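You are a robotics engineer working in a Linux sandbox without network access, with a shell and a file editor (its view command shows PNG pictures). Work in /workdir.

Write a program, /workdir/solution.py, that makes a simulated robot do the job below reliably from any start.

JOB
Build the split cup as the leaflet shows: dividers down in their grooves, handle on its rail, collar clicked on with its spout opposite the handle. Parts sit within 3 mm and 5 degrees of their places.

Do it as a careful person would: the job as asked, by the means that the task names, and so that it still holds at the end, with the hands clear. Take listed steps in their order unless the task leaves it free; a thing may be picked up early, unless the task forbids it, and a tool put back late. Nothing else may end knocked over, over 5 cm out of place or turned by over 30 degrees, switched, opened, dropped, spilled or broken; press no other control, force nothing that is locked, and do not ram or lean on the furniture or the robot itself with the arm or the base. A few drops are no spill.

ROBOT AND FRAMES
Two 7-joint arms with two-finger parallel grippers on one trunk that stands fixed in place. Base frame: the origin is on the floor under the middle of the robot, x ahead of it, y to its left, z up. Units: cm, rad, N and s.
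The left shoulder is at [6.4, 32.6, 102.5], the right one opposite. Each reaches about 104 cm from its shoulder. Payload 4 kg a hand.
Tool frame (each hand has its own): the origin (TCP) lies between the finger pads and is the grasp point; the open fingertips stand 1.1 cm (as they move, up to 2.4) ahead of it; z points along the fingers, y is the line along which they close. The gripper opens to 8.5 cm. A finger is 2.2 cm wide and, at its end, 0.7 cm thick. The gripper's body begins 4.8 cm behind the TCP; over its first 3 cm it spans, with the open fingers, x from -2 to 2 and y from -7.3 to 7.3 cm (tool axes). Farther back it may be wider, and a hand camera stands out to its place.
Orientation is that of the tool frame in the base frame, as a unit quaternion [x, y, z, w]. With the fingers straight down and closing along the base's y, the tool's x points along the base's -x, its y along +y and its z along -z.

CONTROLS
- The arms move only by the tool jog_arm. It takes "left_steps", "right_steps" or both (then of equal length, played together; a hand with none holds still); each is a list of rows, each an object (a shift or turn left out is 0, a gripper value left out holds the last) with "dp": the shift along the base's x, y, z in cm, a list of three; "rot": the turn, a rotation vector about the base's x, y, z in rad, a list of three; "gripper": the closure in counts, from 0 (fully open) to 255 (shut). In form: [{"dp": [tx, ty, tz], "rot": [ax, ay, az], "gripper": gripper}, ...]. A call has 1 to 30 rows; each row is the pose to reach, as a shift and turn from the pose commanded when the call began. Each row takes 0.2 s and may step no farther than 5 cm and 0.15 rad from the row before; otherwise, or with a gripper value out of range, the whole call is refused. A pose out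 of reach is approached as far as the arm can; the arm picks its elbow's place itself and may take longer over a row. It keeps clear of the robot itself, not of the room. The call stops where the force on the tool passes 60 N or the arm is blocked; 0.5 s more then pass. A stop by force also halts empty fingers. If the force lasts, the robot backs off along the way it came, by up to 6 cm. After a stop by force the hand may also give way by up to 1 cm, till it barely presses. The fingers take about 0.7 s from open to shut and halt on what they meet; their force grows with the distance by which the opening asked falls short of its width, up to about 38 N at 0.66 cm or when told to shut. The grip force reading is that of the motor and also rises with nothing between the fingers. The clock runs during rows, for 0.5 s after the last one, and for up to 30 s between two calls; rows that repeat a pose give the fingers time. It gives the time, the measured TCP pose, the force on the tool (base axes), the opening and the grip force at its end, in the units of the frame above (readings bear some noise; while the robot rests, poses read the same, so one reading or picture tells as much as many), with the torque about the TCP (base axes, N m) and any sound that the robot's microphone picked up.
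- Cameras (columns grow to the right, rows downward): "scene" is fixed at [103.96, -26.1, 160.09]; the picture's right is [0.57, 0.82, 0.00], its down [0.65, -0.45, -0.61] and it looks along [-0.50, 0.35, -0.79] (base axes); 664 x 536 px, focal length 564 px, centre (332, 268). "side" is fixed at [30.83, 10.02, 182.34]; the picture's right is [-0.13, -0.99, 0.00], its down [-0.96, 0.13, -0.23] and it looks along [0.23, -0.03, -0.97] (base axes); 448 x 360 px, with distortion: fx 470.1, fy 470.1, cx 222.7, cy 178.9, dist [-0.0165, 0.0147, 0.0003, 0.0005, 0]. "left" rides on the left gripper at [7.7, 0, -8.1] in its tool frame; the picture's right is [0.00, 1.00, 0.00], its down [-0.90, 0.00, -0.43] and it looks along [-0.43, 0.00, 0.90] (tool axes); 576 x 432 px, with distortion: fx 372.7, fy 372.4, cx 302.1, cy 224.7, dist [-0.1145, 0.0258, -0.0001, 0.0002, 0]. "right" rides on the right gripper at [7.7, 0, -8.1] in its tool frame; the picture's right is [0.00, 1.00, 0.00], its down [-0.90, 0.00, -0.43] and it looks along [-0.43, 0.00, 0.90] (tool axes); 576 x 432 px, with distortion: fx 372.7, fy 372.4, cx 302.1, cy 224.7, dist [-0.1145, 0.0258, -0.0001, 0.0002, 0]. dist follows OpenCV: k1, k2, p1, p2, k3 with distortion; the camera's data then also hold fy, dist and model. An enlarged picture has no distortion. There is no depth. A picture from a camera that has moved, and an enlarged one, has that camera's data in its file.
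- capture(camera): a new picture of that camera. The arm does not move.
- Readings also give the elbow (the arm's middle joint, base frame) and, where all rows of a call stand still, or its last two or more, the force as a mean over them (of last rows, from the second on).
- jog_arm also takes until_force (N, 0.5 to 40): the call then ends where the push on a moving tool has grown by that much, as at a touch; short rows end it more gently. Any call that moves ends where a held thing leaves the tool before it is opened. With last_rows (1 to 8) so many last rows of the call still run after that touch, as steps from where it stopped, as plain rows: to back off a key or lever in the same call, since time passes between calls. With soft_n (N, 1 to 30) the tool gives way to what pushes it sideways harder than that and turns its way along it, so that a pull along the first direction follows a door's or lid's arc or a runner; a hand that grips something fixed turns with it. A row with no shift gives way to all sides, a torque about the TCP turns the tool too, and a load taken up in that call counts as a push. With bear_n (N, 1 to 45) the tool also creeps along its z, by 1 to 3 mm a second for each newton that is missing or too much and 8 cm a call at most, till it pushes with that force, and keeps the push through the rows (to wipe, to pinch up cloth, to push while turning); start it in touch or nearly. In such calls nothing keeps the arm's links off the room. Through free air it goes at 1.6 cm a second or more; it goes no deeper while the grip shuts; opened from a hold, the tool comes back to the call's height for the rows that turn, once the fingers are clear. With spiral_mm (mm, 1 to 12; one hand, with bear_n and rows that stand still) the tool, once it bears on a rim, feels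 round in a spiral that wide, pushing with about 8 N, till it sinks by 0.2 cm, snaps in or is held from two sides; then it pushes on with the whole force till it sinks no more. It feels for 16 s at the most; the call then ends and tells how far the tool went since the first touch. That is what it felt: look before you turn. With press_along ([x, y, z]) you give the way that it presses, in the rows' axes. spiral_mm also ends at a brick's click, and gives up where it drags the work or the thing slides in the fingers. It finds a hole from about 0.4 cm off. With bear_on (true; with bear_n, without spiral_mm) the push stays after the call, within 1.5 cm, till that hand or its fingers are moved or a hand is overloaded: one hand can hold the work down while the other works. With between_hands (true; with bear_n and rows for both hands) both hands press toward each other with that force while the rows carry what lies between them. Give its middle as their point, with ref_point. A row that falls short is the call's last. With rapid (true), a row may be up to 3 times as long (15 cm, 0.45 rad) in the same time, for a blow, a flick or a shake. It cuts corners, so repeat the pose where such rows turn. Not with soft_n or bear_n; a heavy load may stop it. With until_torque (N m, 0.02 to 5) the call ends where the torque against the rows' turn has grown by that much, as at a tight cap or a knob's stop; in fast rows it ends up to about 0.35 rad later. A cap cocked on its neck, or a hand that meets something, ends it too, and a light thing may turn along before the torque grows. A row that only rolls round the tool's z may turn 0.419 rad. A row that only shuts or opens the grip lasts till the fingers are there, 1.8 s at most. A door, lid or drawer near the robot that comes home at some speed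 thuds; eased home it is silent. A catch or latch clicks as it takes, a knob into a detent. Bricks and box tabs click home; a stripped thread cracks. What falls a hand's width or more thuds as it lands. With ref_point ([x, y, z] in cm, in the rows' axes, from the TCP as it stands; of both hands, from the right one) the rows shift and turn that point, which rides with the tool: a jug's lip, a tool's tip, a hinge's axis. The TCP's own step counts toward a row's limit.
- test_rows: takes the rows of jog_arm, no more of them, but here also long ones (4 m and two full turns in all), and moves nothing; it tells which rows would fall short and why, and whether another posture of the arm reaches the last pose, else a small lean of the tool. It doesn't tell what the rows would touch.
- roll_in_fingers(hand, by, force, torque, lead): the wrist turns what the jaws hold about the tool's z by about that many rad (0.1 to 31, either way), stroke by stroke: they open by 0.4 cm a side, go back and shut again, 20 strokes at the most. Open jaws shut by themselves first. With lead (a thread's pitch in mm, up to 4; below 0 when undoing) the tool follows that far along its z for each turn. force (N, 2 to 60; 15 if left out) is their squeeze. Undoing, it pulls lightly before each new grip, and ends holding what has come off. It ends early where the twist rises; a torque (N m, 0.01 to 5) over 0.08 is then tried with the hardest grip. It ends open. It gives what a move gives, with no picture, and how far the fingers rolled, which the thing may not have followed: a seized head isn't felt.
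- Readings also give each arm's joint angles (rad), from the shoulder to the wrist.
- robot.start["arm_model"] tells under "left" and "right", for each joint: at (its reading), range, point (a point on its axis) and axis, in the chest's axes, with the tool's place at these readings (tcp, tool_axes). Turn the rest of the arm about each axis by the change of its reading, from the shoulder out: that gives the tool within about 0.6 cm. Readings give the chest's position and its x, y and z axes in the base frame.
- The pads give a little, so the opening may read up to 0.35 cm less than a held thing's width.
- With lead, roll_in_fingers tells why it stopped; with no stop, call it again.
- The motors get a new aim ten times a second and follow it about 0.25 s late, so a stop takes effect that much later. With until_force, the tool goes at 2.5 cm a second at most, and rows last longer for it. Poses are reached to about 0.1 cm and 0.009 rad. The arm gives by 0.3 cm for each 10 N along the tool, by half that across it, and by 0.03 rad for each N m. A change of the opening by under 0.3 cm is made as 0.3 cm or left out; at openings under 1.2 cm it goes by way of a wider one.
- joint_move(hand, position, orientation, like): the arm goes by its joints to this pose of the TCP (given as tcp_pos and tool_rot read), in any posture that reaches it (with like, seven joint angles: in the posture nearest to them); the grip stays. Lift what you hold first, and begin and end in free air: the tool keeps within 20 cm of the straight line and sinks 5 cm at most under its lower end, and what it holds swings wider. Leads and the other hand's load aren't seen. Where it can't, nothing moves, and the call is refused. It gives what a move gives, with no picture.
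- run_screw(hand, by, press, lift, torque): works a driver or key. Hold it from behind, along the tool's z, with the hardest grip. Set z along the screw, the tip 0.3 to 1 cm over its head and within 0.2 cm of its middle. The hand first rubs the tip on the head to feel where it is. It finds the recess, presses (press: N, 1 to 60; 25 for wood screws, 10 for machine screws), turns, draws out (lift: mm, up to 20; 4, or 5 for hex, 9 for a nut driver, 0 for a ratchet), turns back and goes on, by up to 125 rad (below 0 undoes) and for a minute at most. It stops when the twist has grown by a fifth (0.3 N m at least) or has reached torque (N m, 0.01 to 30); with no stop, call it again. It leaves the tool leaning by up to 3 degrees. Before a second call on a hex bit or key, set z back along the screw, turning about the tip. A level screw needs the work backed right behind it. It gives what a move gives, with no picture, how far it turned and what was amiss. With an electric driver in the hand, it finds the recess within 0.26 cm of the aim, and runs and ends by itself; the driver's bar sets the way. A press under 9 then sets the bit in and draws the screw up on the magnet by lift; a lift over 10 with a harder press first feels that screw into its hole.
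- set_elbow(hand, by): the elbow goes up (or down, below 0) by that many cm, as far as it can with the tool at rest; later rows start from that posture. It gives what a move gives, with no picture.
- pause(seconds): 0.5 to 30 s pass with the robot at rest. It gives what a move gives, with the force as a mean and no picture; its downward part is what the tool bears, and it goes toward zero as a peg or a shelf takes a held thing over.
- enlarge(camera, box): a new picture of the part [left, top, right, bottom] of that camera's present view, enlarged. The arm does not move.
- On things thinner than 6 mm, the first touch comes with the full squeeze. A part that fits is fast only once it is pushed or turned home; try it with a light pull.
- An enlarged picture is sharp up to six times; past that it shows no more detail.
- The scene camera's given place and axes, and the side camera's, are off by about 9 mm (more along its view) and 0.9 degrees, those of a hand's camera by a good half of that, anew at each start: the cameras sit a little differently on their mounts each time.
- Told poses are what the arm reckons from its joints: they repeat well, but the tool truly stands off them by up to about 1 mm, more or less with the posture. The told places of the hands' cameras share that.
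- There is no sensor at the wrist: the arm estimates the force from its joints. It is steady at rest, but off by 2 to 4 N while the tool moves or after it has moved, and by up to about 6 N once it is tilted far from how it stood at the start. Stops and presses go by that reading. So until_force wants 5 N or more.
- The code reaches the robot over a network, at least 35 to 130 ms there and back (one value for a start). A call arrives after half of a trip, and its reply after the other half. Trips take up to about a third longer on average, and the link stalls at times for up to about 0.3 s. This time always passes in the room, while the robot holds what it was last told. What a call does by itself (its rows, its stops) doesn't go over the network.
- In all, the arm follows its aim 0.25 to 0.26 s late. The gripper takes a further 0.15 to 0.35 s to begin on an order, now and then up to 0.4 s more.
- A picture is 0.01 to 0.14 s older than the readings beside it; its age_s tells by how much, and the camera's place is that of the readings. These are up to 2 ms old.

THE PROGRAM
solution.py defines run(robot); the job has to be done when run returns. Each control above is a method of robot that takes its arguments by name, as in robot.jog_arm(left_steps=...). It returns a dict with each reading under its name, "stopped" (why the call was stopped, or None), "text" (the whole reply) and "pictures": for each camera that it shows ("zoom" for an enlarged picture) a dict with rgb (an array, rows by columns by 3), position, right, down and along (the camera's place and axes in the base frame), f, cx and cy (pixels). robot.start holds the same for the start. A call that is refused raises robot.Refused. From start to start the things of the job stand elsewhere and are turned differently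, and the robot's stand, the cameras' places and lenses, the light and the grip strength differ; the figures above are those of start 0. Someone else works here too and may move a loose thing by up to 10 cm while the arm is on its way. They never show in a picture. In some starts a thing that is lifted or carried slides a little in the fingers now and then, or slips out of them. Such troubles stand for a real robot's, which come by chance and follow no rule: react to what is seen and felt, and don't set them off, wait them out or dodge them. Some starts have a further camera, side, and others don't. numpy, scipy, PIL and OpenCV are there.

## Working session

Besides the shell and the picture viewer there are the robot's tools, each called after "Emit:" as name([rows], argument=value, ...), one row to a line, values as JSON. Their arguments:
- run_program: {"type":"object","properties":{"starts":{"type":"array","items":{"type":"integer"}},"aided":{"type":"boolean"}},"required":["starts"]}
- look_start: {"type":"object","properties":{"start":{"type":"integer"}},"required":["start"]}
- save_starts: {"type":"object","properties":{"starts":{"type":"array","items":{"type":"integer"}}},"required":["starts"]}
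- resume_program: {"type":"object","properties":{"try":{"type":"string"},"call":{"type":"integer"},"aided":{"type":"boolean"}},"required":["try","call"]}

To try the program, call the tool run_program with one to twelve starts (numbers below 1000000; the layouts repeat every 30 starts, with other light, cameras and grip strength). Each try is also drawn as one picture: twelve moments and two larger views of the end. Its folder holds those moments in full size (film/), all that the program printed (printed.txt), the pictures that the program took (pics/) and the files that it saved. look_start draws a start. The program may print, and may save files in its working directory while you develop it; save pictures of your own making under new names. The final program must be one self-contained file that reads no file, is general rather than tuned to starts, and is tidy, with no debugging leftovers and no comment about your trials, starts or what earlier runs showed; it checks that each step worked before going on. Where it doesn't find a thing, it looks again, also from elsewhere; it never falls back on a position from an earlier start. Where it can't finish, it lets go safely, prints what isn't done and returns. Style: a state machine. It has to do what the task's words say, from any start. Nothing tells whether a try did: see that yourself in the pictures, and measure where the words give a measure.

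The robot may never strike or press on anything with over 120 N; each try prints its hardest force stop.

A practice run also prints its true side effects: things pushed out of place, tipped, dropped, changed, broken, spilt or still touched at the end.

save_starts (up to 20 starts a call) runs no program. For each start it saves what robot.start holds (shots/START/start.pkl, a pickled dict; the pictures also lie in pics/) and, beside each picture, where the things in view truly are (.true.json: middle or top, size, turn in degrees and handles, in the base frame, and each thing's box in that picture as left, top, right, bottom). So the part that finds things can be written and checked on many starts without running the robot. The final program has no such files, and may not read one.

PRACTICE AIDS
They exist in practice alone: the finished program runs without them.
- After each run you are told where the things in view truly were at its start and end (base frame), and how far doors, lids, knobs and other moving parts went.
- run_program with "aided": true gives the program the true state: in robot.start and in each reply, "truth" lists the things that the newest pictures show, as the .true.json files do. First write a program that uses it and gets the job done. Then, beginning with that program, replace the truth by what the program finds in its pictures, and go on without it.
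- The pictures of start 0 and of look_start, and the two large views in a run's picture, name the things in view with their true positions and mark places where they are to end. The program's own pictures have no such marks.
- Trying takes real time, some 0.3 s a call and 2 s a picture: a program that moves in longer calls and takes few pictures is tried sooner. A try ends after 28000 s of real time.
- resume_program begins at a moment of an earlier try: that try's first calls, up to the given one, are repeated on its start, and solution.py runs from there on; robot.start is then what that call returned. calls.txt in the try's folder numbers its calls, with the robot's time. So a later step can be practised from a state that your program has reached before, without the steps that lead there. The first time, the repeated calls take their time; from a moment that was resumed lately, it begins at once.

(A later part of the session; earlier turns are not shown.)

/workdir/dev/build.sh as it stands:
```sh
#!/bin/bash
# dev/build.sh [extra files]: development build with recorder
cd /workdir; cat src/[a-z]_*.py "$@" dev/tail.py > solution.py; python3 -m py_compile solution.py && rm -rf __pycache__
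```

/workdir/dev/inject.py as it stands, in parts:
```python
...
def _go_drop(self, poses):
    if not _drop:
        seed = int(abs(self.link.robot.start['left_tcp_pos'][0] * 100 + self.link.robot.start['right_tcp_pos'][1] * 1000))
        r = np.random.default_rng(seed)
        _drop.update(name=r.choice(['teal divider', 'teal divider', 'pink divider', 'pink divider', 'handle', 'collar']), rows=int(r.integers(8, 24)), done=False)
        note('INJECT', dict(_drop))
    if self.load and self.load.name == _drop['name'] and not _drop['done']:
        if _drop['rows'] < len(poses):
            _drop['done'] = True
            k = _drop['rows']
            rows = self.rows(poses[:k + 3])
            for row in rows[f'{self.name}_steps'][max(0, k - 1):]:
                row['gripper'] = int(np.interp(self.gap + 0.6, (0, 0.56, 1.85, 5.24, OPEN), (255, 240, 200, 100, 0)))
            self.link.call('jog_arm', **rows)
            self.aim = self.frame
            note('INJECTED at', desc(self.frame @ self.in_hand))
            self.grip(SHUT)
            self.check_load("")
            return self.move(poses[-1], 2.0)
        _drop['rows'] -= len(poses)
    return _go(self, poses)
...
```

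```bash
cd /workdir && cat src/f_arm.py src/g_things.py; cat dev/tail.py dev/brief.sh
```

```text
# ---------------------------------------------------------------- the arms

UPPER_ARM, FOREARM, WRIST_TO_TCP = 42.08, 31.44, 30.95
REACH, LEAST_BEND, MOST_BEND, MOST_ROLL = 72.8, 0.28, 1.95, 2.85
OPEN, SHUT, FINGER_HALF = 8.52, 0.0, 1.1
BACK_OFF = 4.0


class Setback(Exception):
    """A step did not work out; the state machine looks again and tries anew."""


class NoWay(Setback):
    """No clear route leads to where an arm should go."""


class Link:
    """The robot and its latest readings."""

    def __init__(self, robot):
        self.robot = robot
        self.readings = robot.start
        self.snapped = False

    def call(self, control, **arguments):
        try:
            reply = getattr(self.robot, control)(**arguments)
        except self.robot.Refused as refusal:
            raise Setback(f"{control} was refused: {refusal}") from refusal
        if "t" in reply:
            self.readings = reply
        self.snapped |= any(line.startswith("heard") and ("snap" in line or "click" in line)
                            for line in reply["text"].splitlines())
        return reply


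class Arm:
    def __init__(self, link, name):
        self.link, self.name = link, name
        start = link.robot.start
        self.side = 1 if name == "left" else -1
        self.shoulder = np.add(start["chest position"], start["arm_model"][name]["point"][1])
        self.mount = Mount()
        self.lens = start["pictures"][name]
        self.tool_to_camera = inverse(self.frame) @ View(self.lens, self.mount).told
        self.aim = self.frame  # the pose last commanded
        self.load = self.grasp = self.in_hand = self.least_gap = self.taken_from = None

    def reading(self, key):
        return np.array(self.link.readings[f"{self.name}_{key}"], float)

    @property
    def frame(self):
        return pose(self.reading("tcp_pos"), Rotation.from_quat(self.reading("tool_rot")).as_rotvec())

    @property
    def gap(self):
        return float(self.reading("finger_gap"))

    def bearing(self, point):
        return heading_of(point - self.shoulder)

    def limbs(self, frame):
        """Elbow, at its highest, and wrist at a tool pose."""
        wrist = apply(frame, (0, 0, -WRIST_TO_TCP))
        stretch, line = np.linalg.norm(wrist - self.shoulder), unit(wrist - self.shoulder)
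        along = min((UPPER_ARM ** 2 - FOREARM ** 2 + stretch ** 2) / (2 * stretch), UPPER_ARM - 0.01)
        across = unit(UP - line * line[2]) * math.sqrt(UPPER_ARM ** 2 - along ** 2)
        return self.shoulder + line * along + across, wrist

    def hand_at(self, frames, gap=None):
        """Spheres that cover the hand, and points on its load, at all these tool poses."""
        spheres = hand_spheres(self.gap if gap is None else gap)
        if self.load:
            outline = apply(self.in_hand, self.load.outline)
            spheres = np.vstack([spheres, np.c_[outline, np.zeros(len(outline))]])
        return np.concatenate([np.c_[apply(frame, spheres[:, :3]), spheres[:, 3]] for frame in frames])

    def limb_spheres(self, elbow, wrist):
        points = np.vstack([np.linspace(self.shoulder, elbow, 7), np.linspace(elbow, wrist, 7)])
        return np.c_[points, np.full(len(points), 6.0)]

    def posture(self, frame):
        """Wrist's distance from the shoulder, its bend and its roll (0 in mid-range) at a pose."""
        elbow, wrist = self.limbs(frame)
        forearm = unit(wrist - elbow) @ frame[:3, :3]
        return np.linalg.norm(wrist - self.shoulder), math.acos(forearm[2]), -heading_of(forearm)

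    def strain(self, frame):
        """0 for an easy pose, rising to 1 at the arm's limits and beyond 1 past them."""
        stretch, bend, roll = self.posture(frame)
        return max(0.0, 1 + (stretch - REACH) / 4, 1 + (28 - stretch) / 4,
                   1 + (LEAST_BEND - bend) / 0.25, 1 + (bend - MOST_BEND) / 0.25,
                   1 + (abs(roll) - MOST_ROLL) / 0.4)

    def within_reach(self, frame):
        """The pose, drawn level toward the shoulder as far as the arm needs."""
        while self.posture(frame)[0] > REACH - 0.3:
            frame = pose(-0.5 * toward(self.bearing(apply(frame, (0, 0, -WRIST_TO_TCP))))) @ frame
        return frame

    def legs(self, waypoints, pace):
        """The poses of each leg of a route, the hand twisting the way round that the wrist allows."""
        legs, start, roll = [], self.aim, self.side * self.reading("joint angles")[6]
        roll += wrap(self.posture(start)[2] - roll)
        for target in waypoints:
            ways = []
            for turns in (0, 1, -1):
                poses = straight(start, target, pace, turns)
                rolls = np.unwrap([self.posture(frame)[2] for frame in [start] + poses])
                ways.append((poses, roll + rolls[-1] - rolls[0]))
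            poses, roll = min(ways, key=lambda way: max(abs(way[1]), math.pi))
            legs.append(poses)
            start = target
        return legs

    def rows(self, poses):
        rows, last = [], np.zeros(3)
        for frame in poses:
            turn = rotvec(frame @ inverse(self.aim))
            last = min((turn + 2 * math.pi * k * unit(turn) for k in (0, -1, 1)),
                       key=lambda same: np.linalg.norm(same - last))
            rows.append({"dp": (frame[:3, 3] - self.aim[:3, 3]).tolist(), "rot": last.tolist()})
        return {f"{self.name}_steps": rows}

    def can_follow(self, legs):
        """Whether all poses are in reach without the wrist passing through its straight posture."""
        if not legs:
            return True
        stretches, bends, _ = zip(*map(self.posture, sum(legs, [self.aim])))
        if min(bends) < min(LEAST_BEND, bends[0], bends[-1]) - 0.05 or max(stretches) > REACH + 1.5:
            return False
        poses = [frame for leg in legs for frame in leg[::-5][::-1]]
        return "every row is in reach" in self.link.call("test_rows", **self.rows(poses[-30:]))["text"]

    def follow(self, poses, **options):
        """Runs the poses as rows. Returns whether the arm was stopped on the way."""
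        for first in range(0, len(poses), 20):
            chunk = poses[first:first + 20]
            reply = self.link.call("jog_arm", **self.rows(chunk), **options)
            distance, angle = apart(self.frame, chunk[-1])
            cut_short = reply["stopped"] or "out of reach" in reply["text"]
            adrift = not options and (distance > 0.17 or angle > 0.014)
            self.aim = self.frame if cut_short or adrift else chunk[-1]
            self.check_load(reply["stopped"] or "")
            if cut_short:
                return bool(reply["stopped"])
        return False

    def check_load(self, stop):
        if self.load:
            self.load.frame = self.frame @ self.in_hand
            if self.gap < self.least_gap or "left the tool" in stop:
                lost, self.load = self.load, None
                raise Setback(f"the {lost.name} has slipped out of the fingers")

    def go(self, poses):
        """Runs the poses through free air and makes sure that the tool is at the last one."""
        target = poses[-1]
        stopped = self.follow(poses)
        if not stopped and self.aim is not target and apart(self.frame, target)[0] < 1.5:
            stopped = self.follow(straight(self.aim, target, 1.0))
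        distance, angle = apart(self.frame, target)
        if stopped or distance > 0.5 or angle > 0.04:
            raise Setback(f"the {self.name} arm did not get to {target[:3, 3].round()}")

    def move(self, target, pace=4.0):
        self.go(straight(self.aim, target, pace))

    def feel(self, target, force, pace=0.5):
        """Moves until the push has grown by `force`. Returns whether it met something."""
        return self.follow(straight(self.aim, target, pace), until_force=force)

    def raise_elbow(self):
        sag = self.limbs(self.frame)[0][2] - self.reading("elbow")[2]
        if sag > 3:
            self.link.call("set_elbow", hand=self.name, by=float(sag))

    def unfold(self):
        position, orientation = [40, 24 * self.side, 110], [0, 1, 0, 0]
        self.link.call("joint_move", hand=self.name, position=position, orientation=orientation,
                       like=[0.2 * self.side, 0.3, -0.2, 1.4, 0.1, 1.45, 2.6])
        self.aim = tool_down(position, 0)

    def grip(self, gap):
        counts = round(np.interp(gap, (0, 0.56, 1.85, 5.24, OPEN), (255, 240, 200, 100, 0)))
        self.link.call("jog_arm", **{f"{self.name}_steps": [{"gripper": counts}] * 3})

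    def back_off(self):
        self.move(self.within_reach(self.aim @ shift(z=-BACK_OFF)), pace=1.5)

    def release(self):
        self.load = None
        self.grip(self.gap + 1.0)
        self.back_off()

    def box_round(self, points):
        """The part of the camera's view, in its pixels, that holds these points."""
        local = apply(inverse(self.frame @ self.tool_to_camera @ self.mount.error), points)
        flat = np.clip(local[:, :2] / np.maximum(local[:, 2:], 1.0), -1, 1)
        squared = (flat ** 2).sum(1, keepdims=True)
        k1, k2 = self.lens.get("dist", (0, 0))[:2]
        pixels = self.lens["f"] * flat * (1 + k1 * squared + k2 * squared ** 2)
        pixels += (self.lens["cx"], self.lens["cy"])
        full = np.array(self.lens["rgb"].shape[1::-1], float)
        low, high = np.clip(pixels.min(0), 0, full), np.clip(pixels.max(0), 0, full)
        size = full * np.clip(((high - low) / full).max(), 1 / 6, 1)
        corner = np.clip((low + high - size) / 2, 0, full - size)
        return [int(v) for v in (*corner, *(corner + size))]

    def picture(self, points=None):
        """An enlarged picture of these points, or of the whole view."""
        height, width = self.lens["rgb"].shape[:2]
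        box = [0, 0, width, height] if points is None else self.box_round(points)
        return self.link.call("enlarge", camera=self.name, box=box)["pictures"]["zoom"]


# ---------------------------------------------------------------- the things of the job

@dataclass(eq=False)
class Grasp:
    """A tool pose in a thing's frame; `held` is that pose once the fingers have squared it."""

    frame: np.ndarray
    held: np.ndarray
    width: float
    opening: float
    cost: float


def grasps_at(point, closing, approach, width, opening, depth, pitches, leans=(0,), cost=0.0):
    """Grasps whose fingertips go `depth` past the point, pitched about the closing line."""
    result = []
    for flip, pitch, lean in itertools.product((1, -1), pitches, leans):
        y, z = flip * np.array(closing, float), np.array(approach, float)
        pad = pose(point, rotvec(np.c_[np.cross(y, z), y, z]))
        tool = spin(y=rad(pitch)) @ shift(z=depth - fingertip(width))
        result.append(Grasp(pad @ spin(x=rad(lean)) @ tool, pad @ tool, width, opening,
                            cost + (pitch / 20) ** 2 + (lean / 4) ** 2))
    return result


@dataclass(eq=False)
class Thing:
    name: str
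    tint: str
    shape: Shape
    grasps: list
    seat: np.ndarray = None  # its place in the cup's frame; the cup's own is on the table
    entry: float = 0.0  # how far above its seat it first meets the cup
    standoff: float = 0.0  # how far it keeps off the cup's wall on the way there
    drop: float = 0.0  # how far above its seat the fingers have to let go of it
    twins: tuple = (np.eye(4),)  # the turns that leave it looking the same
    lies: tuple = (np.eye(4),)  # the ways in which it can rest, standing first
    pinches: list = ()  # grasps that lift it when it has fallen over, to hand it to the other hand
    end_pinches: list = ()  # grasps that only move it out of a tight spot
    frame: np.ndarray = None  # where it was last seen
    missed: np.ndarray = None  # where it was last looked for in vain
    seated: bool = False

    def __post_init__(self):
        corners = self.shape.corners()
        self.model = [Edges(self.shape)]
        self.middle = (corners.min(0) + corners.max(0)) / 2
        self.box = np.array(list(itertools.product(*zip(corners.min(0), corners.max(0)))))
        self.outline = self.shape.points[::max(1, len(self.shape.points) // 60)]

    @property
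    def centre(self):
        return apply(self.frame, self.middle)

    def resting(self, turned, z):
        """The pose, turned like this, that is centred on the origin and rests at height z."""
        x, y, _ = apply(turned, self.middle)
        return shift(-x, -y, z - apply(turned, self.shape.corners())[:, 2].min()) @ turned

    def turn_between(self, a, b):
        return min(np.linalg.norm(rotvec(inverse(a) @ b @ twin)) for twin in self.twins)


def make_cup():
    grasps = []
    for angle in (90, 75, 105, -90, -75, -105):
        out = toward(rad(angle))
        grasps += grasps_at(out * (CUP_INNER + CUP_OUTER) / 2 + UP * (CUP_HEIGHT - 1), out, -UP, 0.4, 1.5, 1.3,
                            (0, 12, -12, 24, -24), cost=abs(abs(angle) - 90) / 30)
    return Thing("cup", "white", cup_shape(), grasps)


def flat_pinches(x, z, closing, width, pitches, rolls=(0,), cost=0.0):
    """Grasps over two opposite edges of a lying divider, centred on this point of its face."""
    pinches = []
    for face, pitch, roll in itertools.product((1, -1), pitches, rolls):
        axes, span = spin(z=rad(roll))[:3, :3], width * math.cos(rad(roll))
        point = (x, face * (DIVIDER_HALF + FINGER_HALF * math.sin(rad(abs(pitch)))), z)
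        pinches += grasps_at(point, axes @ closing, -face * axes[:, 1], span, min(span + 0.9, OPEN),
                             width / 2 * math.sin(rad(abs(roll))), (pitch,),
                             cost=cost + (abs(pitch) + abs(roll)) / 5)
    return pinches


def make_divider(colour, side):
    tab, width = UP * (DIVIDER_HEIGHT - 1.1), DIVIDER_WIDTHS[colour]
    grasps = grasps_at(tab, (0, 1, 0), -UP, 2 * DIVIDER_HALF, 2.0, 1.2, (0, 10, -10, 20, -20))
    grasps += grasps_at(tab, (1, 0, 0), -UP, 2 * TAB_HALF, 4.2, 1.1, (0, 8, -8, 16, -16, 24, -24), cost=1.5)
    pinches, end_pinches = [], []
    for z, cost in ((3.5, 0), (1.8, 0.6), (5.2, 0.6)):
        pinches += flat_pinches(0, z, (1, 0, 0), width, (0, 10, -10, 20, -20, 30, -30), cost=cost)
        pinches += flat_pinches(0, z, (1, 0, 0), width, (0, 15, -15), (20, -20), cost)
    for k in (1, -1):
        pinches += grasps_at((k * (width / 2 - 1.1), 0, 3.5), (0, 1, 0), (-k, 0, 0), 2 * DIVIDER_HALF,
                             2.0, 0.0, (0, 15, -15, 30, -30), (0, 15, -15))
        end_pinches += flat_pinches(k * (TAB_HALF + FINGER_HALF + 0.25), DIVIDER_SHOULDER / 2, UP,
                                    DIVIDER_SHOULDER, (0, 10, -10, 20, -20))
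    pinches = [pinch for pinch in pinches if apply(pinch.frame, HAND_CAMERA)[2] < DIVIDER_HEIGHT + 2]
    lies = [spin(x=rad(tilt)) for tilt in (0, 90, 25, 50, 72, 108)]
    lies += [spin(x=rad(90)) @ spin(z=rad(roll)) for roll in (20, -20, 55, -55)]
    lies += [spin(y=rad(turn)) for turn in (25, 55, 90)]
    return Thing(f"{colour} divider", colour, divider_shape(colour), grasps,
                 seat=shift(y=side * GROOVES[colour], z=CUP_FLOOR), entry=CUP_HEIGHT - CUP_FLOOR,
                 twins=(np.eye(4), spin(z=math.pi)), lies=tuple(lies),
                 pinches=pinches, end_pinches=end_pinches)


def make_handle():
    grasps = grasps_at((2.3, 0, 3.9), (0, 1, 0), -UP, 1.6, 3.4, 1.3,
                       (0, 10, -10, 20, -20, 30, -30, 45, -45), (0, 5, -5, 10, -10))
    grasps += grasps_at((1.65, 0, 3.8), (1, 0, 0), -UP, 4.2, 6.0, 1.0, (0, 15, -15, 30, -30), cost=1)
    grasps += grasps_at((0.1, 0, 4.2), (0, 1, 0), -UP, 2.08, 3.6, 0.8, (45, -45), cost=2)
    for side, slant in itertools.product((1, -1), (25, 35, 45, 55, 65)):
        approach = np.array([0, -side * math.sin(rad(slant)), -math.cos(rad(slant))])
        grasps += grasps_at((1.65, 0, 3.0) - approach * 0.9, (1, 0, 0), approach, 4.2, 5.6, 0.6, (0,),
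                            cost=2 + abs(slant - 45) / 20)
    over = shift(z=HANDLE_HEIGHT) @ spin(x=math.pi)
    return Thing("handle", "purple", handle_shape(), grasps, seat=shift(RAIL_X, 0, RAIL_FOOT),
                 entry=RAIL_TOP - RAIL_FOOT, standoff=0.3, twins=(np.eye(4), over),
                 lies=(np.eye(4), spin(x=rad(90)), spin(y=rad(90)), spin(y=rad(-90))))


def make_collar():
    grasps = []
    for angle in (180, 160, 200, 140, 220, 120, 240, 60, 300):
        out = toward(rad(angle))
        for pitch in (0, 10, -10, 20, -20):
            point = out * 4.4 + UP * (1.4 + FINGER_HALF * math.sin(rad(abs(pitch))))
            grasps += grasps_at(point, out, -UP, 0.9, 2.2, 0.8, (pitch,), cost=abs(angle - 180) / 60)
    return Thing("collar", "grey", collar_shape(), grasps, entry=COLLAR_SKIRT, drop=0.55,
                 seat=shift(z=CUP_HEIGHT - COLLAR_SKIRT) @ spin(z=math.pi))


def collar_presses(angle):
    """Poses of the shut hand, leaning outward, with its tips on the collar's wall at this angle."""
    touch = toward(angle) * COLLAR_OUTER + UP * COLLAR_HEIGHT
    return [(tool_down(touch, angle + math.pi, rad(lean)) @ spin(x=rad(tilt))
             @ shift(y=-0.65 * np.sign(tilt), z=-fingertip(SHUT)), ((lean - 18) / 10) ** 2 + (tilt / 15) ** 2)
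            for lean in (13, 18, 25) for tilt in (0, 10, -10, 20, -20, 30, -30)]


# ======================= development only =======================
import pickle as _pickle, time as _time, traceback as _tb
np.set_printoptions(suppress=True, precision=2, linewidth=170)
def desc(T): return f"{T[:3,3].round(2)} yaw {math.degrees(heading_of(T[:3,0])):.1f} tilt {math.degrees(angle_between(T[:3,2],UP)):.1f}"
def mdesc(T): return f"t {T[:3,3].round(2)} r {np.degrees(rotvec(T)).round(2)}"
class _Rec:
    def __init__(s, robot):
        s.r = robot; s.Refused = robot.Refused; s.start = robot.start; s.log = []; s.n = 0; s.truth = {}; s.pics = 0
        s.see(robot.start)
    def see(s, r):
        for t in r.get('truth') or []:
            s.truth.setdefault(t['name'], [])
        for n in {t['name'] for t in r.get('truth') or []}: s.truth[n] = [t for t in r['truth'] if t['name'] == n]
    def __getattr__(s, name):
        def f(**kw):
            s.n += 1
            try: r = getattr(s.r, name)(**kw)
            except s.r.Refused as e:
                s.log.append((name, kw, str(e))); raise
            s.see(r)
            s.log.append((name, kw, {**r, 'pictures': {k: {a: b for a, b in v.items() if a != 'rgb'} for k, v in r.get('pictures', {}).items()}}))
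            odd = [l for l in r['text'].split('\n') if not l.startswith(('left_', 'right_', 'chest', 't:', 'taken')) and 'joints allow' not in l and 'times; it has' not in l and 'every row is in' not in l and 'changed by as much as was asked' not in l]
            if odd: note('   !', name, [o[:150] for o in odd])
            return r
        return f
_REC = None
_LINES = []
_ECHO = False
_print = print
def print(*a):
    if not _ECHO: _LINES.append('>> ' + ' '.join(map(str, a)))
    _print(*a)
def note(*a):
    _LINES.append(' '.join(map(str, (f'[{_REC.n}]' if _REC else '', *a))).replace('np.float64', ''))
    if _ECHO: print(_LINES[-1])
def off(thing, frame):
    name = {'cup': 'white split cup', 'teal divider': 'wide teal divider', 'pink divider': 'narrow pink divider', 'handle': 'purple cup handle', 'collar': 'grey spout collar'}[thing.name]
    T = _REC.truth.get(name) if _REC else None
    if not T: return ''
    c = apply(frame, thing.middle); t = min(T, key=lambda t: np.linalg.norm(c - t['centre']))
    dy = (math.degrees(heading_of(frame[:3, 0])) - t.get('yaw', 0) + (0 if thing.name == 'collar' else 180)) % 360 - 180
    if 'div' in thing.name: dy = (dy + 90) % 180 - 90
    return f"<off {(c - t['centre']).round(2)} {dy:.1f} true tilt {t.get('tilt')}>"
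_run = run
def run(robot):
    global _REC, _ECHO
    _ECHO = type(robot).__name__ == 'Replay'
    _REC = _Rec(robot); t = _time.process_time()
    try: _run(_REC)
    finally:
        print('cpu', round(_time.process_time() - t))
        if not _ECHO:
            _pickle.dump((robot.start, _REC.log), open('rec.pkl', 'wb')); open('notes.txt', 'w').write('\n'.join(_LINES) + '\n')
#!/bin/bash
grep -v "coarse\|^\[[0-9]*\] view\|STATE \(survey\|choose\|carry\|recover\|locate\|pick\|inspect\)\|table \|rim \|lifted\|^\[[0-9]*\] $\|\] mount\|   press\|\] cup " /workdir/runs/$1/notes.txt | python3 -c "
import sys,re
for l in sys.stdin:
    l=re.sub(r'\[(\(\d[^\]]*\))\]',lambda m:'max %s of %d'%(max(re.findall(r'[\d.]+',m[1])),m[1].count('(')),l)
    print(re.sub(' +',' ',l.rstrip())[:${2:-170}])"
```

```bash
cd /workdir && sed -i 's/r.integers(8, 24)/r.integers(3, 32)/' dev/inject.py && cp -r src bak/src_i && dev/build.sh dev/inject.py && wc -l solution.py && ls runs | tail -30
```

```text
2127 solution.py
026_start20
026_start23
026_start49
026_start51
026_start52
026_start59
026_start6
026_start95
027_start15
028_start16
028_start19
028_start21
028_start22
028_start24
028_start25
028_start26
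028_start28
028_start29
028_start31
028_start32
028_start33
029_start16
030_start19
031_start28
032_start32
033_start33
034_start33
035_start28
036_start26
037_start21
```

Emit:
run_program(starts=[34,36,37,38,39,40,41,43,44,45,46,47], aided=true)

```text
start 34: the program ran to its end; ended at 760 s after 501 calls; force stops 0; side effects: none; picture: runs/038_start34/film.png
truly, at the start (base frame, cm): white split cup middle [64.5, 11.3, 80.2], turned -29.0 degrees; narrow pink divider middle [56.1, 39.6, 82.2], turned -86.0 degrees; wide teal divider middle [56.9, 28.0, 82.2], turned -86.0 degrees; wide teal divider middle [64.6, 40.2, 82.2], turned -86.0 degrees; narrow pink divider middle [65.4, 28.6, 82.2], turned -86.0 degrees; purple cup handle middle [60.0, -4.7, 79.4], turned 141.0 degrees; grey spout collar middle [64.0, -19.5, 78.2], turned 73.0 degrees; divider stand middle [60.5, 34.1, 77.6], turned -86.0 degrees; cup parts board middle [60.2, -10.3, 76.4], turned -89.0 degrees
truly, at the end (base frame, cm): white split cup middle [55.9, 9.7, 80.2], turned -112.0 degrees; narrow pink divider middle [58.5, 9.2, 81.7], turned -112.0 degrees; wide teal divider middle [56.9, 9.8, 81.7], turned -112.0 degrees; wide teal divider middle [55.3, 10.6, 81.7], turned 68.0 degrees; narrow pink divider middle [53.7, 11.1, 81.7], turned -112.0 degrees; purple cup handle middle [53.5, 3.9, 79.9], turned -112.0 degrees; grey spout collar middle [56.4, 11.1, 84.6], turned -112.0 degrees; divider stand middle [60.6, 34.1, 77.6], turned -86.0 degrees
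setback in align: the teal divider has slipped out of the fingers
the split cup is built
cpu 81

start 36: the program ran to its end; ended at 750 s after 530 calls; force stops 0; side effects: none; picture: runs/038_start36/film.png
truly, at the start (base frame, cm): white split cup middle [64.5, 13.9, 80.2], turned -92.0 degrees; narrow pink divider middle [58.2, 40.3, 82.2], turned -90.0 degrees; wide teal divider middle [58.2, 28.7, 82.2], turned -90.0 degrees; wide teal divider middle [66.7, 40.3, 82.2], turned -90.0 degrees; narrow pink divider middle [66.7, 28.7, 82.2], turned -90.0 degrees; purple cup handle middle [60.1, 0.1, 79.4], turned -13.0 degrees; grey spout collar middle [63.5, -12.7, 78.2], turned 3.0 degrees; cup parts board middle [61.7, -5.6, 76.4], turned -87.0 degrees; divider stand middle [62.2, 34.5, 77.6], turned -90.0 degrees
truly, at the end (base frame, cm): white split cup middle [56.4, 13.8, 80.2], turned -113.0 degrees; narrow pink divider middle [58.9, 13.2, 81.7], turned 67.0 degrees; wide teal divider middle [57.4, 13.9, 81.7], turned 67.0 degrees; wide teal divider middle [55.8, 14.8, 81.7], turned 67.0 degrees; narrow pink divider middle [54.2, 15.3, 81.7], turned 67.0 degrees; purple cup handle middle [53.9, 8.1, 79.9], turned -113.0 degrees; grey spout collar middle [57.0, 15.2, 84.6], turned -113.0 degrees; divider stand middle [62.2, 34.5, 77.6], turned -90.0 degrees
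truly, parts that move: kitchen scale tare button slides from 0 (shut) to 2 (open) mm: -0 at the start, -0 to -0 on the way, -0 at the end
setback in pick: the cup has been moved
setback in align: the handle has slipped out of the fingers
the split cup is built
cpu 97

start 37: the program ran to its end; ended at 810 s after 546 calls; force stops 0; side effects: none; picture: runs/038_start37/film.png
truly, at the start (base frame, cm): white split cup middle [67.2, 0.0, 80.2], turned 21.0 degrees; narrow pink divider middle [61.4, 27.0, 82.2], turned -86.0 degrees; wide teal divider middle [62.2, 15.4, 82.2], turned -86.0 degrees; wide teal divider middle [69.9, 27.6, 82.2], turned -86.0 degrees; narrow pink divider middle [70.7, 16.0, 82.2], turned -86.0 degrees; purple cup handle middle [72.6, -30.8, 79.4], turned 93.0 degrees; grey spout collar middle [64.1, -30.2, 78.2], turned -85.0 degrees; cup parts board middle [67.0, -21.2, 76.4], turned -91.0 degrees; divider stand middle [65.8, 21.5, 77.6], turned -86.0 degrees
truly, at the end (base frame, cm): white split cup middle [62.3, -1.5, 80.2], turned -113.0 degrees; narrow pink divider middle [64.9, -2.0, 81.7], turned -113.0 degrees; wide teal divider middle [63.3, -1.4, 81.7], turned -113.0 degrees; wide teal divider middle [61.7, -0.5, 81.7], turned 67.0 degrees; narrow pink divider middle [60.2, 0.1, 81.7], turned -113.0 degrees; purple cup handle middle [59.8, -7.2, 79.9], turned -113.0 degrees; grey spout collar middle [62.9, -0.1, 84.6], turned -111.0 degrees
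truly, parts that move: kitchen scale tare button slides from 0 (shut) to 2 (open) mm: -0 at the start, -0 to -0 on the way, -0 at the end; spinner switch turns from -12 (shut) to 12 (open) degrees: -12 at the start, -12 to -12 on the way, -12 at the end
setback in pick: the teal divider has slipped out of the fingers
setback in pick: the teal divider has slipped out of the fingers
setback in align: the collar has slipped out of the fingers
the split cup is built
cpu 136

start 38: the program ran to its end; ended at 1745 s after 1219 calls; force stops 0; side effects: none; picture: runs/038_start38/film.png
truly, at the start (base frame, cm): white split cup middle [68.2, 10.7, 80.2], turned 1.0 degrees; narrow pink divider middle [61.8, 37.5, 82.2], turned -92.0 degrees; wide teal divider middle [61.4, 25.9, 82.2], turned -92.0 degrees; wide teal divider middle [70.3, 37.2, 82.2], turned -92.0 degrees; narrow pink divider middle [69.9, 25.6, 82.2], turned -92.0 degrees; purple cup handle middle [65.9, -5.1, 79.4], turned 86.0 degrees; grey spout collar middle [67.1, -26.6, 78.2], turned -149.0 degrees; cup parts board middle [66.1, -15.6, 76.4], turned -90.0 degrees; divider stand middle [65.6, 31.6, 77.6], turned -92.0 degrees
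truly, at the end (base frame, cm): white split cup middle [58.4, 5.9, 80.2], turned -117.0 degrees; narrow pink divider middle [61.9, 37.3, 82.2], turned -91.0 degrees; wide teal divider middle [58.9, 6.2, 81.7], turned 72.0 degrees; wide teal divider middle [70.4, 37.1, 82.2], turned -91.0 degrees; narrow pink divider middle [70.1, 23.4, 82.2], turned -91.0 degrees; purple cup handle middle [65.9, -5.1, 79.4], turned 86.0 degrees; grey spout collar middle [67.1, -26.6, 78.2], turned -149.0 degrees
setback in align: the teal divider has slipped out of the fingers
setback in pick: the teal divider has been moved
setback in check: the teal divider is not seen in its place
setback in locate: the teal divider is not where it was
setback in locate: the teal divider is not where it was
setback in locate: the teal divider is not where it was
setback in locate: the teal divider is not where it was
setback in locate: the teal divider cannot be taken as it lies
setback in locate: the teal divider is not where it was
setback in insert: the teal divider did not enter
setback in insert: the teal divider did not enter
setback in align: the teal divider met something above its seat
setback in insert: the teal divider did not enter
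setback in insert: the teal divider did not enter
setback in insert: the teal divider did not enter
setback in insert: the teal divider did not enter
setback in insert: the teal divider did not enter
setback in insert: the teal divider did not enter
not done: teal divider not in place, teal divider not in place, pink divider not in place, pink divider not in place, handle not in place, collar not in place, collar not clicked on
cpu 231

start 39: the program ran to its end; ended at 625 s after 433 calls; force stops 0; side effects: none; picture: runs/038_start39/film.png
truly, at the start (base frame, cm): white split cup middle [63.0, -3.9, 80.2], turned -92.0 degrees; narrow pink divider middle [57.3, 23.3, 82.2], turned -92.0 degrees; wide teal divider middle [56.8, 11.7, 82.2], turned -92.0 degrees; wide teal divider middle [65.8, 22.9, 82.2], turned -92.0 degrees; narrow pink divider middle [65.3, 11.3, 82.2], turned -92.0 degrees; purple cup handle middle [56.1, -17.4, 79.4], turned -166.0 degrees; grey spout collar middle [60.2, -33.4, 78.2], turned 82.0 degrees; cup parts board middle [61.4, -25.3, 76.4], turned -89.0 degrees
truly, at the end (base frame, cm): white split cup middle [56.9, -4.4, 80.2], turned -113.0 degrees; narrow pink divider middle [59.5, -4.9, 81.7], turned -113.0 degrees; wide teal divider middle [58.0, -4.2, 81.7], turned -113.0 degrees; wide teal divider middle [56.2, -3.5, 81.7], turned 67.0 degrees; narrow pink divider middle [54.8, -2.8, 81.7], turned 67.0 degrees; purple cup handle middle [54.5, -10.1, 79.9], turned -113.0 degrees; grey spout collar middle [57.5, -3.0, 84.6], turned -113.0 degrees
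truly, parts that move: kitchen scale tare button slides from 0 (shut) to 2 (open) mm: -0 at the start, -0 to -0 on the way, -0 at the end
setback in pick: the teal divider has slipped out of the fingers
the split cup is built
cpu 80

start 40: the program ran to its end; ended at 830 s after 581 calls; force stops 0; side effects: none; picture: runs/038_start40/film.png
truly, at the start (base frame, cm): white split cup middle [60.5, -5.6, 80.2], turned 180.0 degrees; narrow pink divider middle [52.2, 25.0, 82.2], turned -91.0 degrees; wide teal divider middle [52.0, 13.4, 82.2], turned -91.0 degrees; wide teal divider middle [60.7, 24.8, 82.2], turned -91.0 degrees; narrow pink divider middle [60.5, 13.2, 82.2], turned -91.0 degrees; purple cup handle middle [48.0, -26.2, 79.4], turned -114.0 degrees; grey spout collar middle [60.8, -38.3, 78.1], turned -173.0 degrees; cup parts board middle [56.4, -25.5, 76.4], turned -93.0 degrees; divider stand middle [56.1, 19.1, 77.6], turned -91.0 degrees; split cup leaflet middle [77.5, -3.0, 89.5], turned -90.0 degrees
truly, at the end (base frame, cm): white split cup middle [52.6, -3.9, 80.2], turned -113.0 degrees; narrow pink divider middle [55.2, -4.5, 81.7], turned 67.0 degrees; wide teal divider middle [52.0, -2.9, 81.7], turned -113.0 degrees; wide teal divider middle [53.7, -3.7, 81.7], turned 67.0 degrees; narrow pink divider middle [50.4, -2.4, 81.7], turned 67.0 degrees; purple cup handle middle [50.1, -9.6, 79.9], turned -113.0 degrees; grey spout collar middle [53.1, -2.5, 84.6], turned -111.0 degrees; cup parts board middle [56.4, -25.5, 76.4], turned -93.0 degrees
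truly, parts that move: kitchen scale tare button slides from 0 (shut) to 2 (open) mm: -0 at the start, -0 to -0 on the way, -0 at the end
setback in align: the teal divider has slipped out of the fingers
setback in hand_over: the teal divider has slipped out of the fingers
setback in locate: the handle is not where it was
the split cup is built
cpu 139

start 41: the program ran to its end; ended at 544 s after 382 calls; force stops 0; side effects: none; picture: runs/038_start41/film.png
truly, at the start (base frame, cm): white split cup middle [66.0, 9.1, 80.2], turned 59.0 degrees; narrow pink divider middle [60.9, 39.5, 82.2], turned -88.0 degrees; wide teal divider middle [61.2, 27.9, 82.2], turned -88.0 degrees; wide teal divider middle [69.4, 39.7, 82.2], turned -88.0 degrees; narrow pink divider middle [69.7, 28.1, 82.2], turned -88.0 degrees; purple cup handle middle [62.4, -7.6, 79.4], turned -15.0 degrees; grey spout collar middle [67.8, -23.4, 78.2], turned -32.0 degrees; divider stand middle [65.0, 33.8, 77.6], turned -88.0 degrees; cup parts board middle [67.2, -15.5, 76.4], turned -90.0 degrees
truly, at the end (base frame, cm): white split cup middle [61.2, 5.9, 80.2], turned -112.0 degrees; narrow pink divider middle [63.9, 5.5, 81.7], turned -112.0 degrees; wide teal divider middle [62.4, 6.2, 81.7], turned 68.0 degrees; wide teal divider middle [60.6, 6.8, 81.7], turned 68.0 degrees; narrow pink divider middle [59.0, 7.4, 81.7], turned 68.0 degrees; purple cup handle middle [58.9, 0.2, 79.9], turned -112.0 degrees; grey spout collar middle [61.8, 7.3, 84.6], turned -111.0 degrees; divider stand middle [65.0, 33.8, 77.6], turned -89.0 degrees
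the split cup is built
cpu 67

start 43: the program ran to its end; ended at 1073 s after 664 calls; force stops 0; side effects: none; picture: runs/038_start43/film.png
truly, at the start (base frame, cm): white split cup middle [69.6, -0.1, 80.2], turned -97.0 degrees; narrow pink divider middle [61.7, 31.6, 82.2], turned -90.0 degrees; wide teal divider middle [61.7, 20.0, 82.2], turned -90.0 degrees; wide teal divider middle [70.2, 31.6, 82.2], turned -90.0 degrees; narrow pink divider middle [70.2, 20.0, 82.2], turned -90.0 degrees; purple cup handle middle [58.9, -8.6, 79.4], turned -98.0 degrees; grey spout collar middle [63.0, -26.1, 78.2], turned -175.0 degrees; cup parts board middle [67.2, -20.5, 76.4], turned -90.0 degrees
truly, at the end (base frame, cm): white split cup middle [61.5, 4.9, 80.2], turned -115.0 degrees; narrow pink divider middle [64.1, 4.4, 81.7], turned -115.0 degrees; wide teal divider middle [62.6, 5.1, 81.7], turned 65.0 degrees; wide teal divider middle [60.9, 5.9, 81.7], turned 65.0 degrees; narrow pink divider middle [59.4, 6.5, 81.7], turned 65.0 degrees; purple cup handle middle [58.9, -0.7, 79.9], turned -115.0 degrees; grey spout collar middle [62.2, 6.3, 84.6], turned -116.0 degrees
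setback in align: the teal divider has slipped out of the fingers
setback in hand_over: no clear way for the left arm to [63. 12. 83.]
setback in align: the pink divider has slipped out of the fingers
setback in pick: the pink divider has slipped out of the fingers
the split cup is built
cpu 157

start 44: the program ran to its end; ended at 652 s after 448 calls; force stops 0; side effects: none; picture: runs/038_start44/film.png
truly, at the start (base frame, cm): white split cup middle [59.3, 9.0, 80.2], turned -62.0 degrees; narrow pink divider middle [52.2, 38.8, 82.2], turned -89.0 degrees; wide teal divider middle [52.5, 27.2, 82.2], turned -89.0 degrees; wide teal divider middle [60.7, 39.0, 82.2], turned -89.0 degrees; narrow pink divider middle [61.0, 27.4, 82.2], turned -89.0 degrees; purple cup handle middle [60.4, -13.6, 79.4], turned 140.0 degrees; grey spout collar middle [50.8, -25.7, 77.9], turned 88.0 degrees; divider stand middle [56.4, 33.1, 77.6], turned -89.0 degrees; cup parts board middle [55.8, -13.0, 76.4], turned -90.0 degrees
truly, at the end (base frame, cm): white split cup middle [52.2, 5.8, 80.2], turned -114.0 degrees; narrow pink divider middle [54.7, 5.2, 81.7], turned 66.0 degrees; wide teal divider middle [53.2, 5.8, 81.7], turned 66.0 degrees; wide teal divider middle [51.6, 6.8, 81.7], turned 66.0 degrees; narrow pink divider middle [50.0, 7.2, 81.7], turned 66.0 degrees; purple cup handle middle [49.6, 0.1, 79.9], turned -114.0 degrees; grey spout collar middle [52.8, 7.2, 84.6], turned -117.0 degrees; divider stand middle [56.4, 33.1, 77.6], turned -89.0 degrees
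truly, parts that move: kitchen scale tare button slides from 0 (shut) to 2 (open) mm: -0 at the start, -0 to -0 on the way, -0 at the end
setback in align: the collar has slipped out of the fingers
the split cup is built
cpu 100

start 45: the program crashed; ended at 368 s after 279 calls; force stops 0; side effects: none; picture: runs/038_start45/film.png
truly, at the start (base frame, cm): white split cup middle [63.7, 15.8, 80.2], turned 9.0 degrees; narrow pink divider middle [57.7, 46.5, 82.2], turned -94.0 degrees; wide teal divider middle [56.9, 35.0, 82.2], turned -94.0 degrees; wide teal divider middle [66.2, 45.9, 82.2], turned -94.0 degrees; narrow pink divider middle [65.4, 34.4, 82.2], turned -94.0 degrees; purple cup handle middle [53.8, 4.1, 79.4], turned -53.0 degrees; grey spout collar middle [59.4, -13.9, 78.2], turned -54.0 degrees; cup parts board middle [61.9, -6.2, 76.4], turned -91.0 degrees; divider stand middle [61.3, 40.5, 77.6], turned -94.0 degrees
truly, at the end (base frame, cm): white split cup middle [56.8, 17.4, 80.2], turned -114.0 degrees; narrow pink divider middle [57.8, 46.5, 82.2], turned -94.0 degrees; wide teal divider middle [57.8, 17.6, 81.7], turned 66.0 degrees; wide teal divider middle [56.1, 18.3, 81.7], turned 66.0 degrees; narrow pink divider middle [65.6, 34.6, 82.2], turned -94.0 degrees; purple cup handle middle [53.8, 4.1, 79.4], turned -53.0 degrees; grey spout collar middle [59.4, -13.9, 78.2], turned -54.0 degrees; cup parts board middle [61.9, -6.2, 76.4], turned -91.0 degrees; split cup leaflet middle [82.5, 17.0, 89.5], turned -90.0 degrees; divider stand middle [61.3, 40.5, 77.6], turned -94.0 degrees; berry stir stick middle [97.3, 13.1, 83.1], turned -171.0 degrees; berry paint cup middle [97.6, 11.2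, 80.6], turned -90.0 degrees; violet paint cup middle [97.6, 20.6, 80.6], turned -90.0 degrees; violet stir stick middle [98.3, 22.5, 83.1], turned 161.0 degrees
setback in align: the teal divider has slipped out of the fingers
setback in check: the teal divider is not seen in its place
cpu 60
Traceback (most recent call last):
  File "solution.py", line 2123, in run
    try: _run(_REC)
         ~~~~^^^^^^
  File "solution.py", line 2045, in run
    Job(robot).run()
    ~~~~~~~~~~~~~~^^
  File "solution.py", line 1443, in run
    state = state()
  File "solution.py", line 1588, in inspect
    self.map_bench(known=[part] * on_cup)
                         ~~~~~~~^~~~~~~~
TypeError: can't multiply sequence by non-int of type 'numpy.bool'

start 46: the program ran to its end; ended at 999 s after 679 calls; force stops 0; side effects: none; picture: runs/038_start46/film.png
truly, at the start (base frame, cm): white split cup middle [62.4, 3.2, 80.2], turned -54.0 degrees; narrow pink divider middle [57.3, 31.0, 82.2], turned -95.0 degrees; wide teal divider middle [56.3, 19.4, 82.2], turned -95.0 degrees; wide teal divider middle [65.7, 30.3, 82.2], turned -95.0 degrees; narrow pink divider middle [64.7, 18.7, 82.2], turned -95.0 degrees; purple cup handle middle [66.7, -12.5, 79.4], turned 171.0 degrees; grey spout collar middle [58.9, -33.1, 78.1], turned 63.0 degrees; cup parts board middle [62.2, -20.5, 76.4], turned -90.0 degrees; divider stand middle [60.7, 24.9, 77.6], turned -95.0 degrees; split cup leaflet middle [82.5, 2.0, 89.5], turned -90.0 degrees
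truly, at the end (base frame, cm): white split cup middle [57.1, -0.2, 80.2], turned -113.0 degrees; narrow pink divider middle [54.9, 1.3, 81.7], turned -113.0 degrees; wide teal divider middle [58.1, 0.0, 81.7], turned -113.0 degrees; wide teal divider middle [56.4, 0.8, 81.7], turned 67.0 degrees; narrow pink divider middle [59.7, -0.7, 81.7], turned -113.0 degrees; purple cup handle middle [54.7, -5.9, 79.9], turned -113.0 degrees; grey spout collar middle [57.6, 1.2, 84.6], turned -112.0 degrees
truly, parts that move: kitchen scale tare button slides from 0 (shut) to 2 (open) mm: -0 at the start, -0 to -0 on the way, -0 at the end
setback in align: the pink divider has slipped out of the fingers
setback in set_down: the pink divider has slipped out of the fingers
setback in pick: the fingers did not close on the pink divider
setback in pick: the right arm did not get to [67. -7. 89.]
setback in recover: the pink divider has slipped out of the fingers
the split cup is built
cpu 138

start 47: the program ran to its end; ended at 634 s after 441 calls; force stops 0; side effects: none; picture: runs/038_start47/film.png
truly, at the start (base frame, cm): white split cup middle [68.9, 8.4, 80.2], turned 139.0 degrees; narrow pink divider middle [62.3, 38.9, 82.2], turned -91.0 degrees; wide teal divider middle [62.2, 27.3, 82.2], turned -91.0 degrees; wide teal divider middle [70.8, 38.8, 82.2], turned -91.0 degrees; narrow pink divider middle [70.7, 27.2, 82.2], turned -91.0 degrees; purple cup handle middle [63.2, -13.5, 79.4], turned -157.0 degrees; grey spout collar middle [60.6, -24.1, 78.2], turned 169.0 degrees; cup parts board middle [65.8, -17.0, 76.4], turned -90.0 degrees; divider stand middle [66.2, 33.1, 77.6], turned -91.0 degrees
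truly, at the end (base frame, cm): white split cup middle [62.4, 1.7, 80.2], turned -109.0 degrees; narrow pink divider middle [65.1, 1.3, 81.7], turned -109.0 degrees; wide teal divider middle [63.5, 2.0, 81.7], turned -109.0 degrees; wide teal divider middle [61.8, 2.6, 81.7], turned 71.0 degrees; narrow pink divider middle [60.2, 3.1, 81.7], turned 71.0 degrees; purple cup handle middle [60.4, -4.1, 79.9], turned -109.0 degrees; grey spout collar middle [62.9, 3.2, 84.6], turned -109.0 degrees
truly, parts that move: kitchen scale tare button slides from 0 (shut) to 2 (open) mm: -0 at the start, -0 to -0 on the way, -0 at the end
setback in align: the collar has slipped out of the fingers
the split cup is built
cpu 95
```

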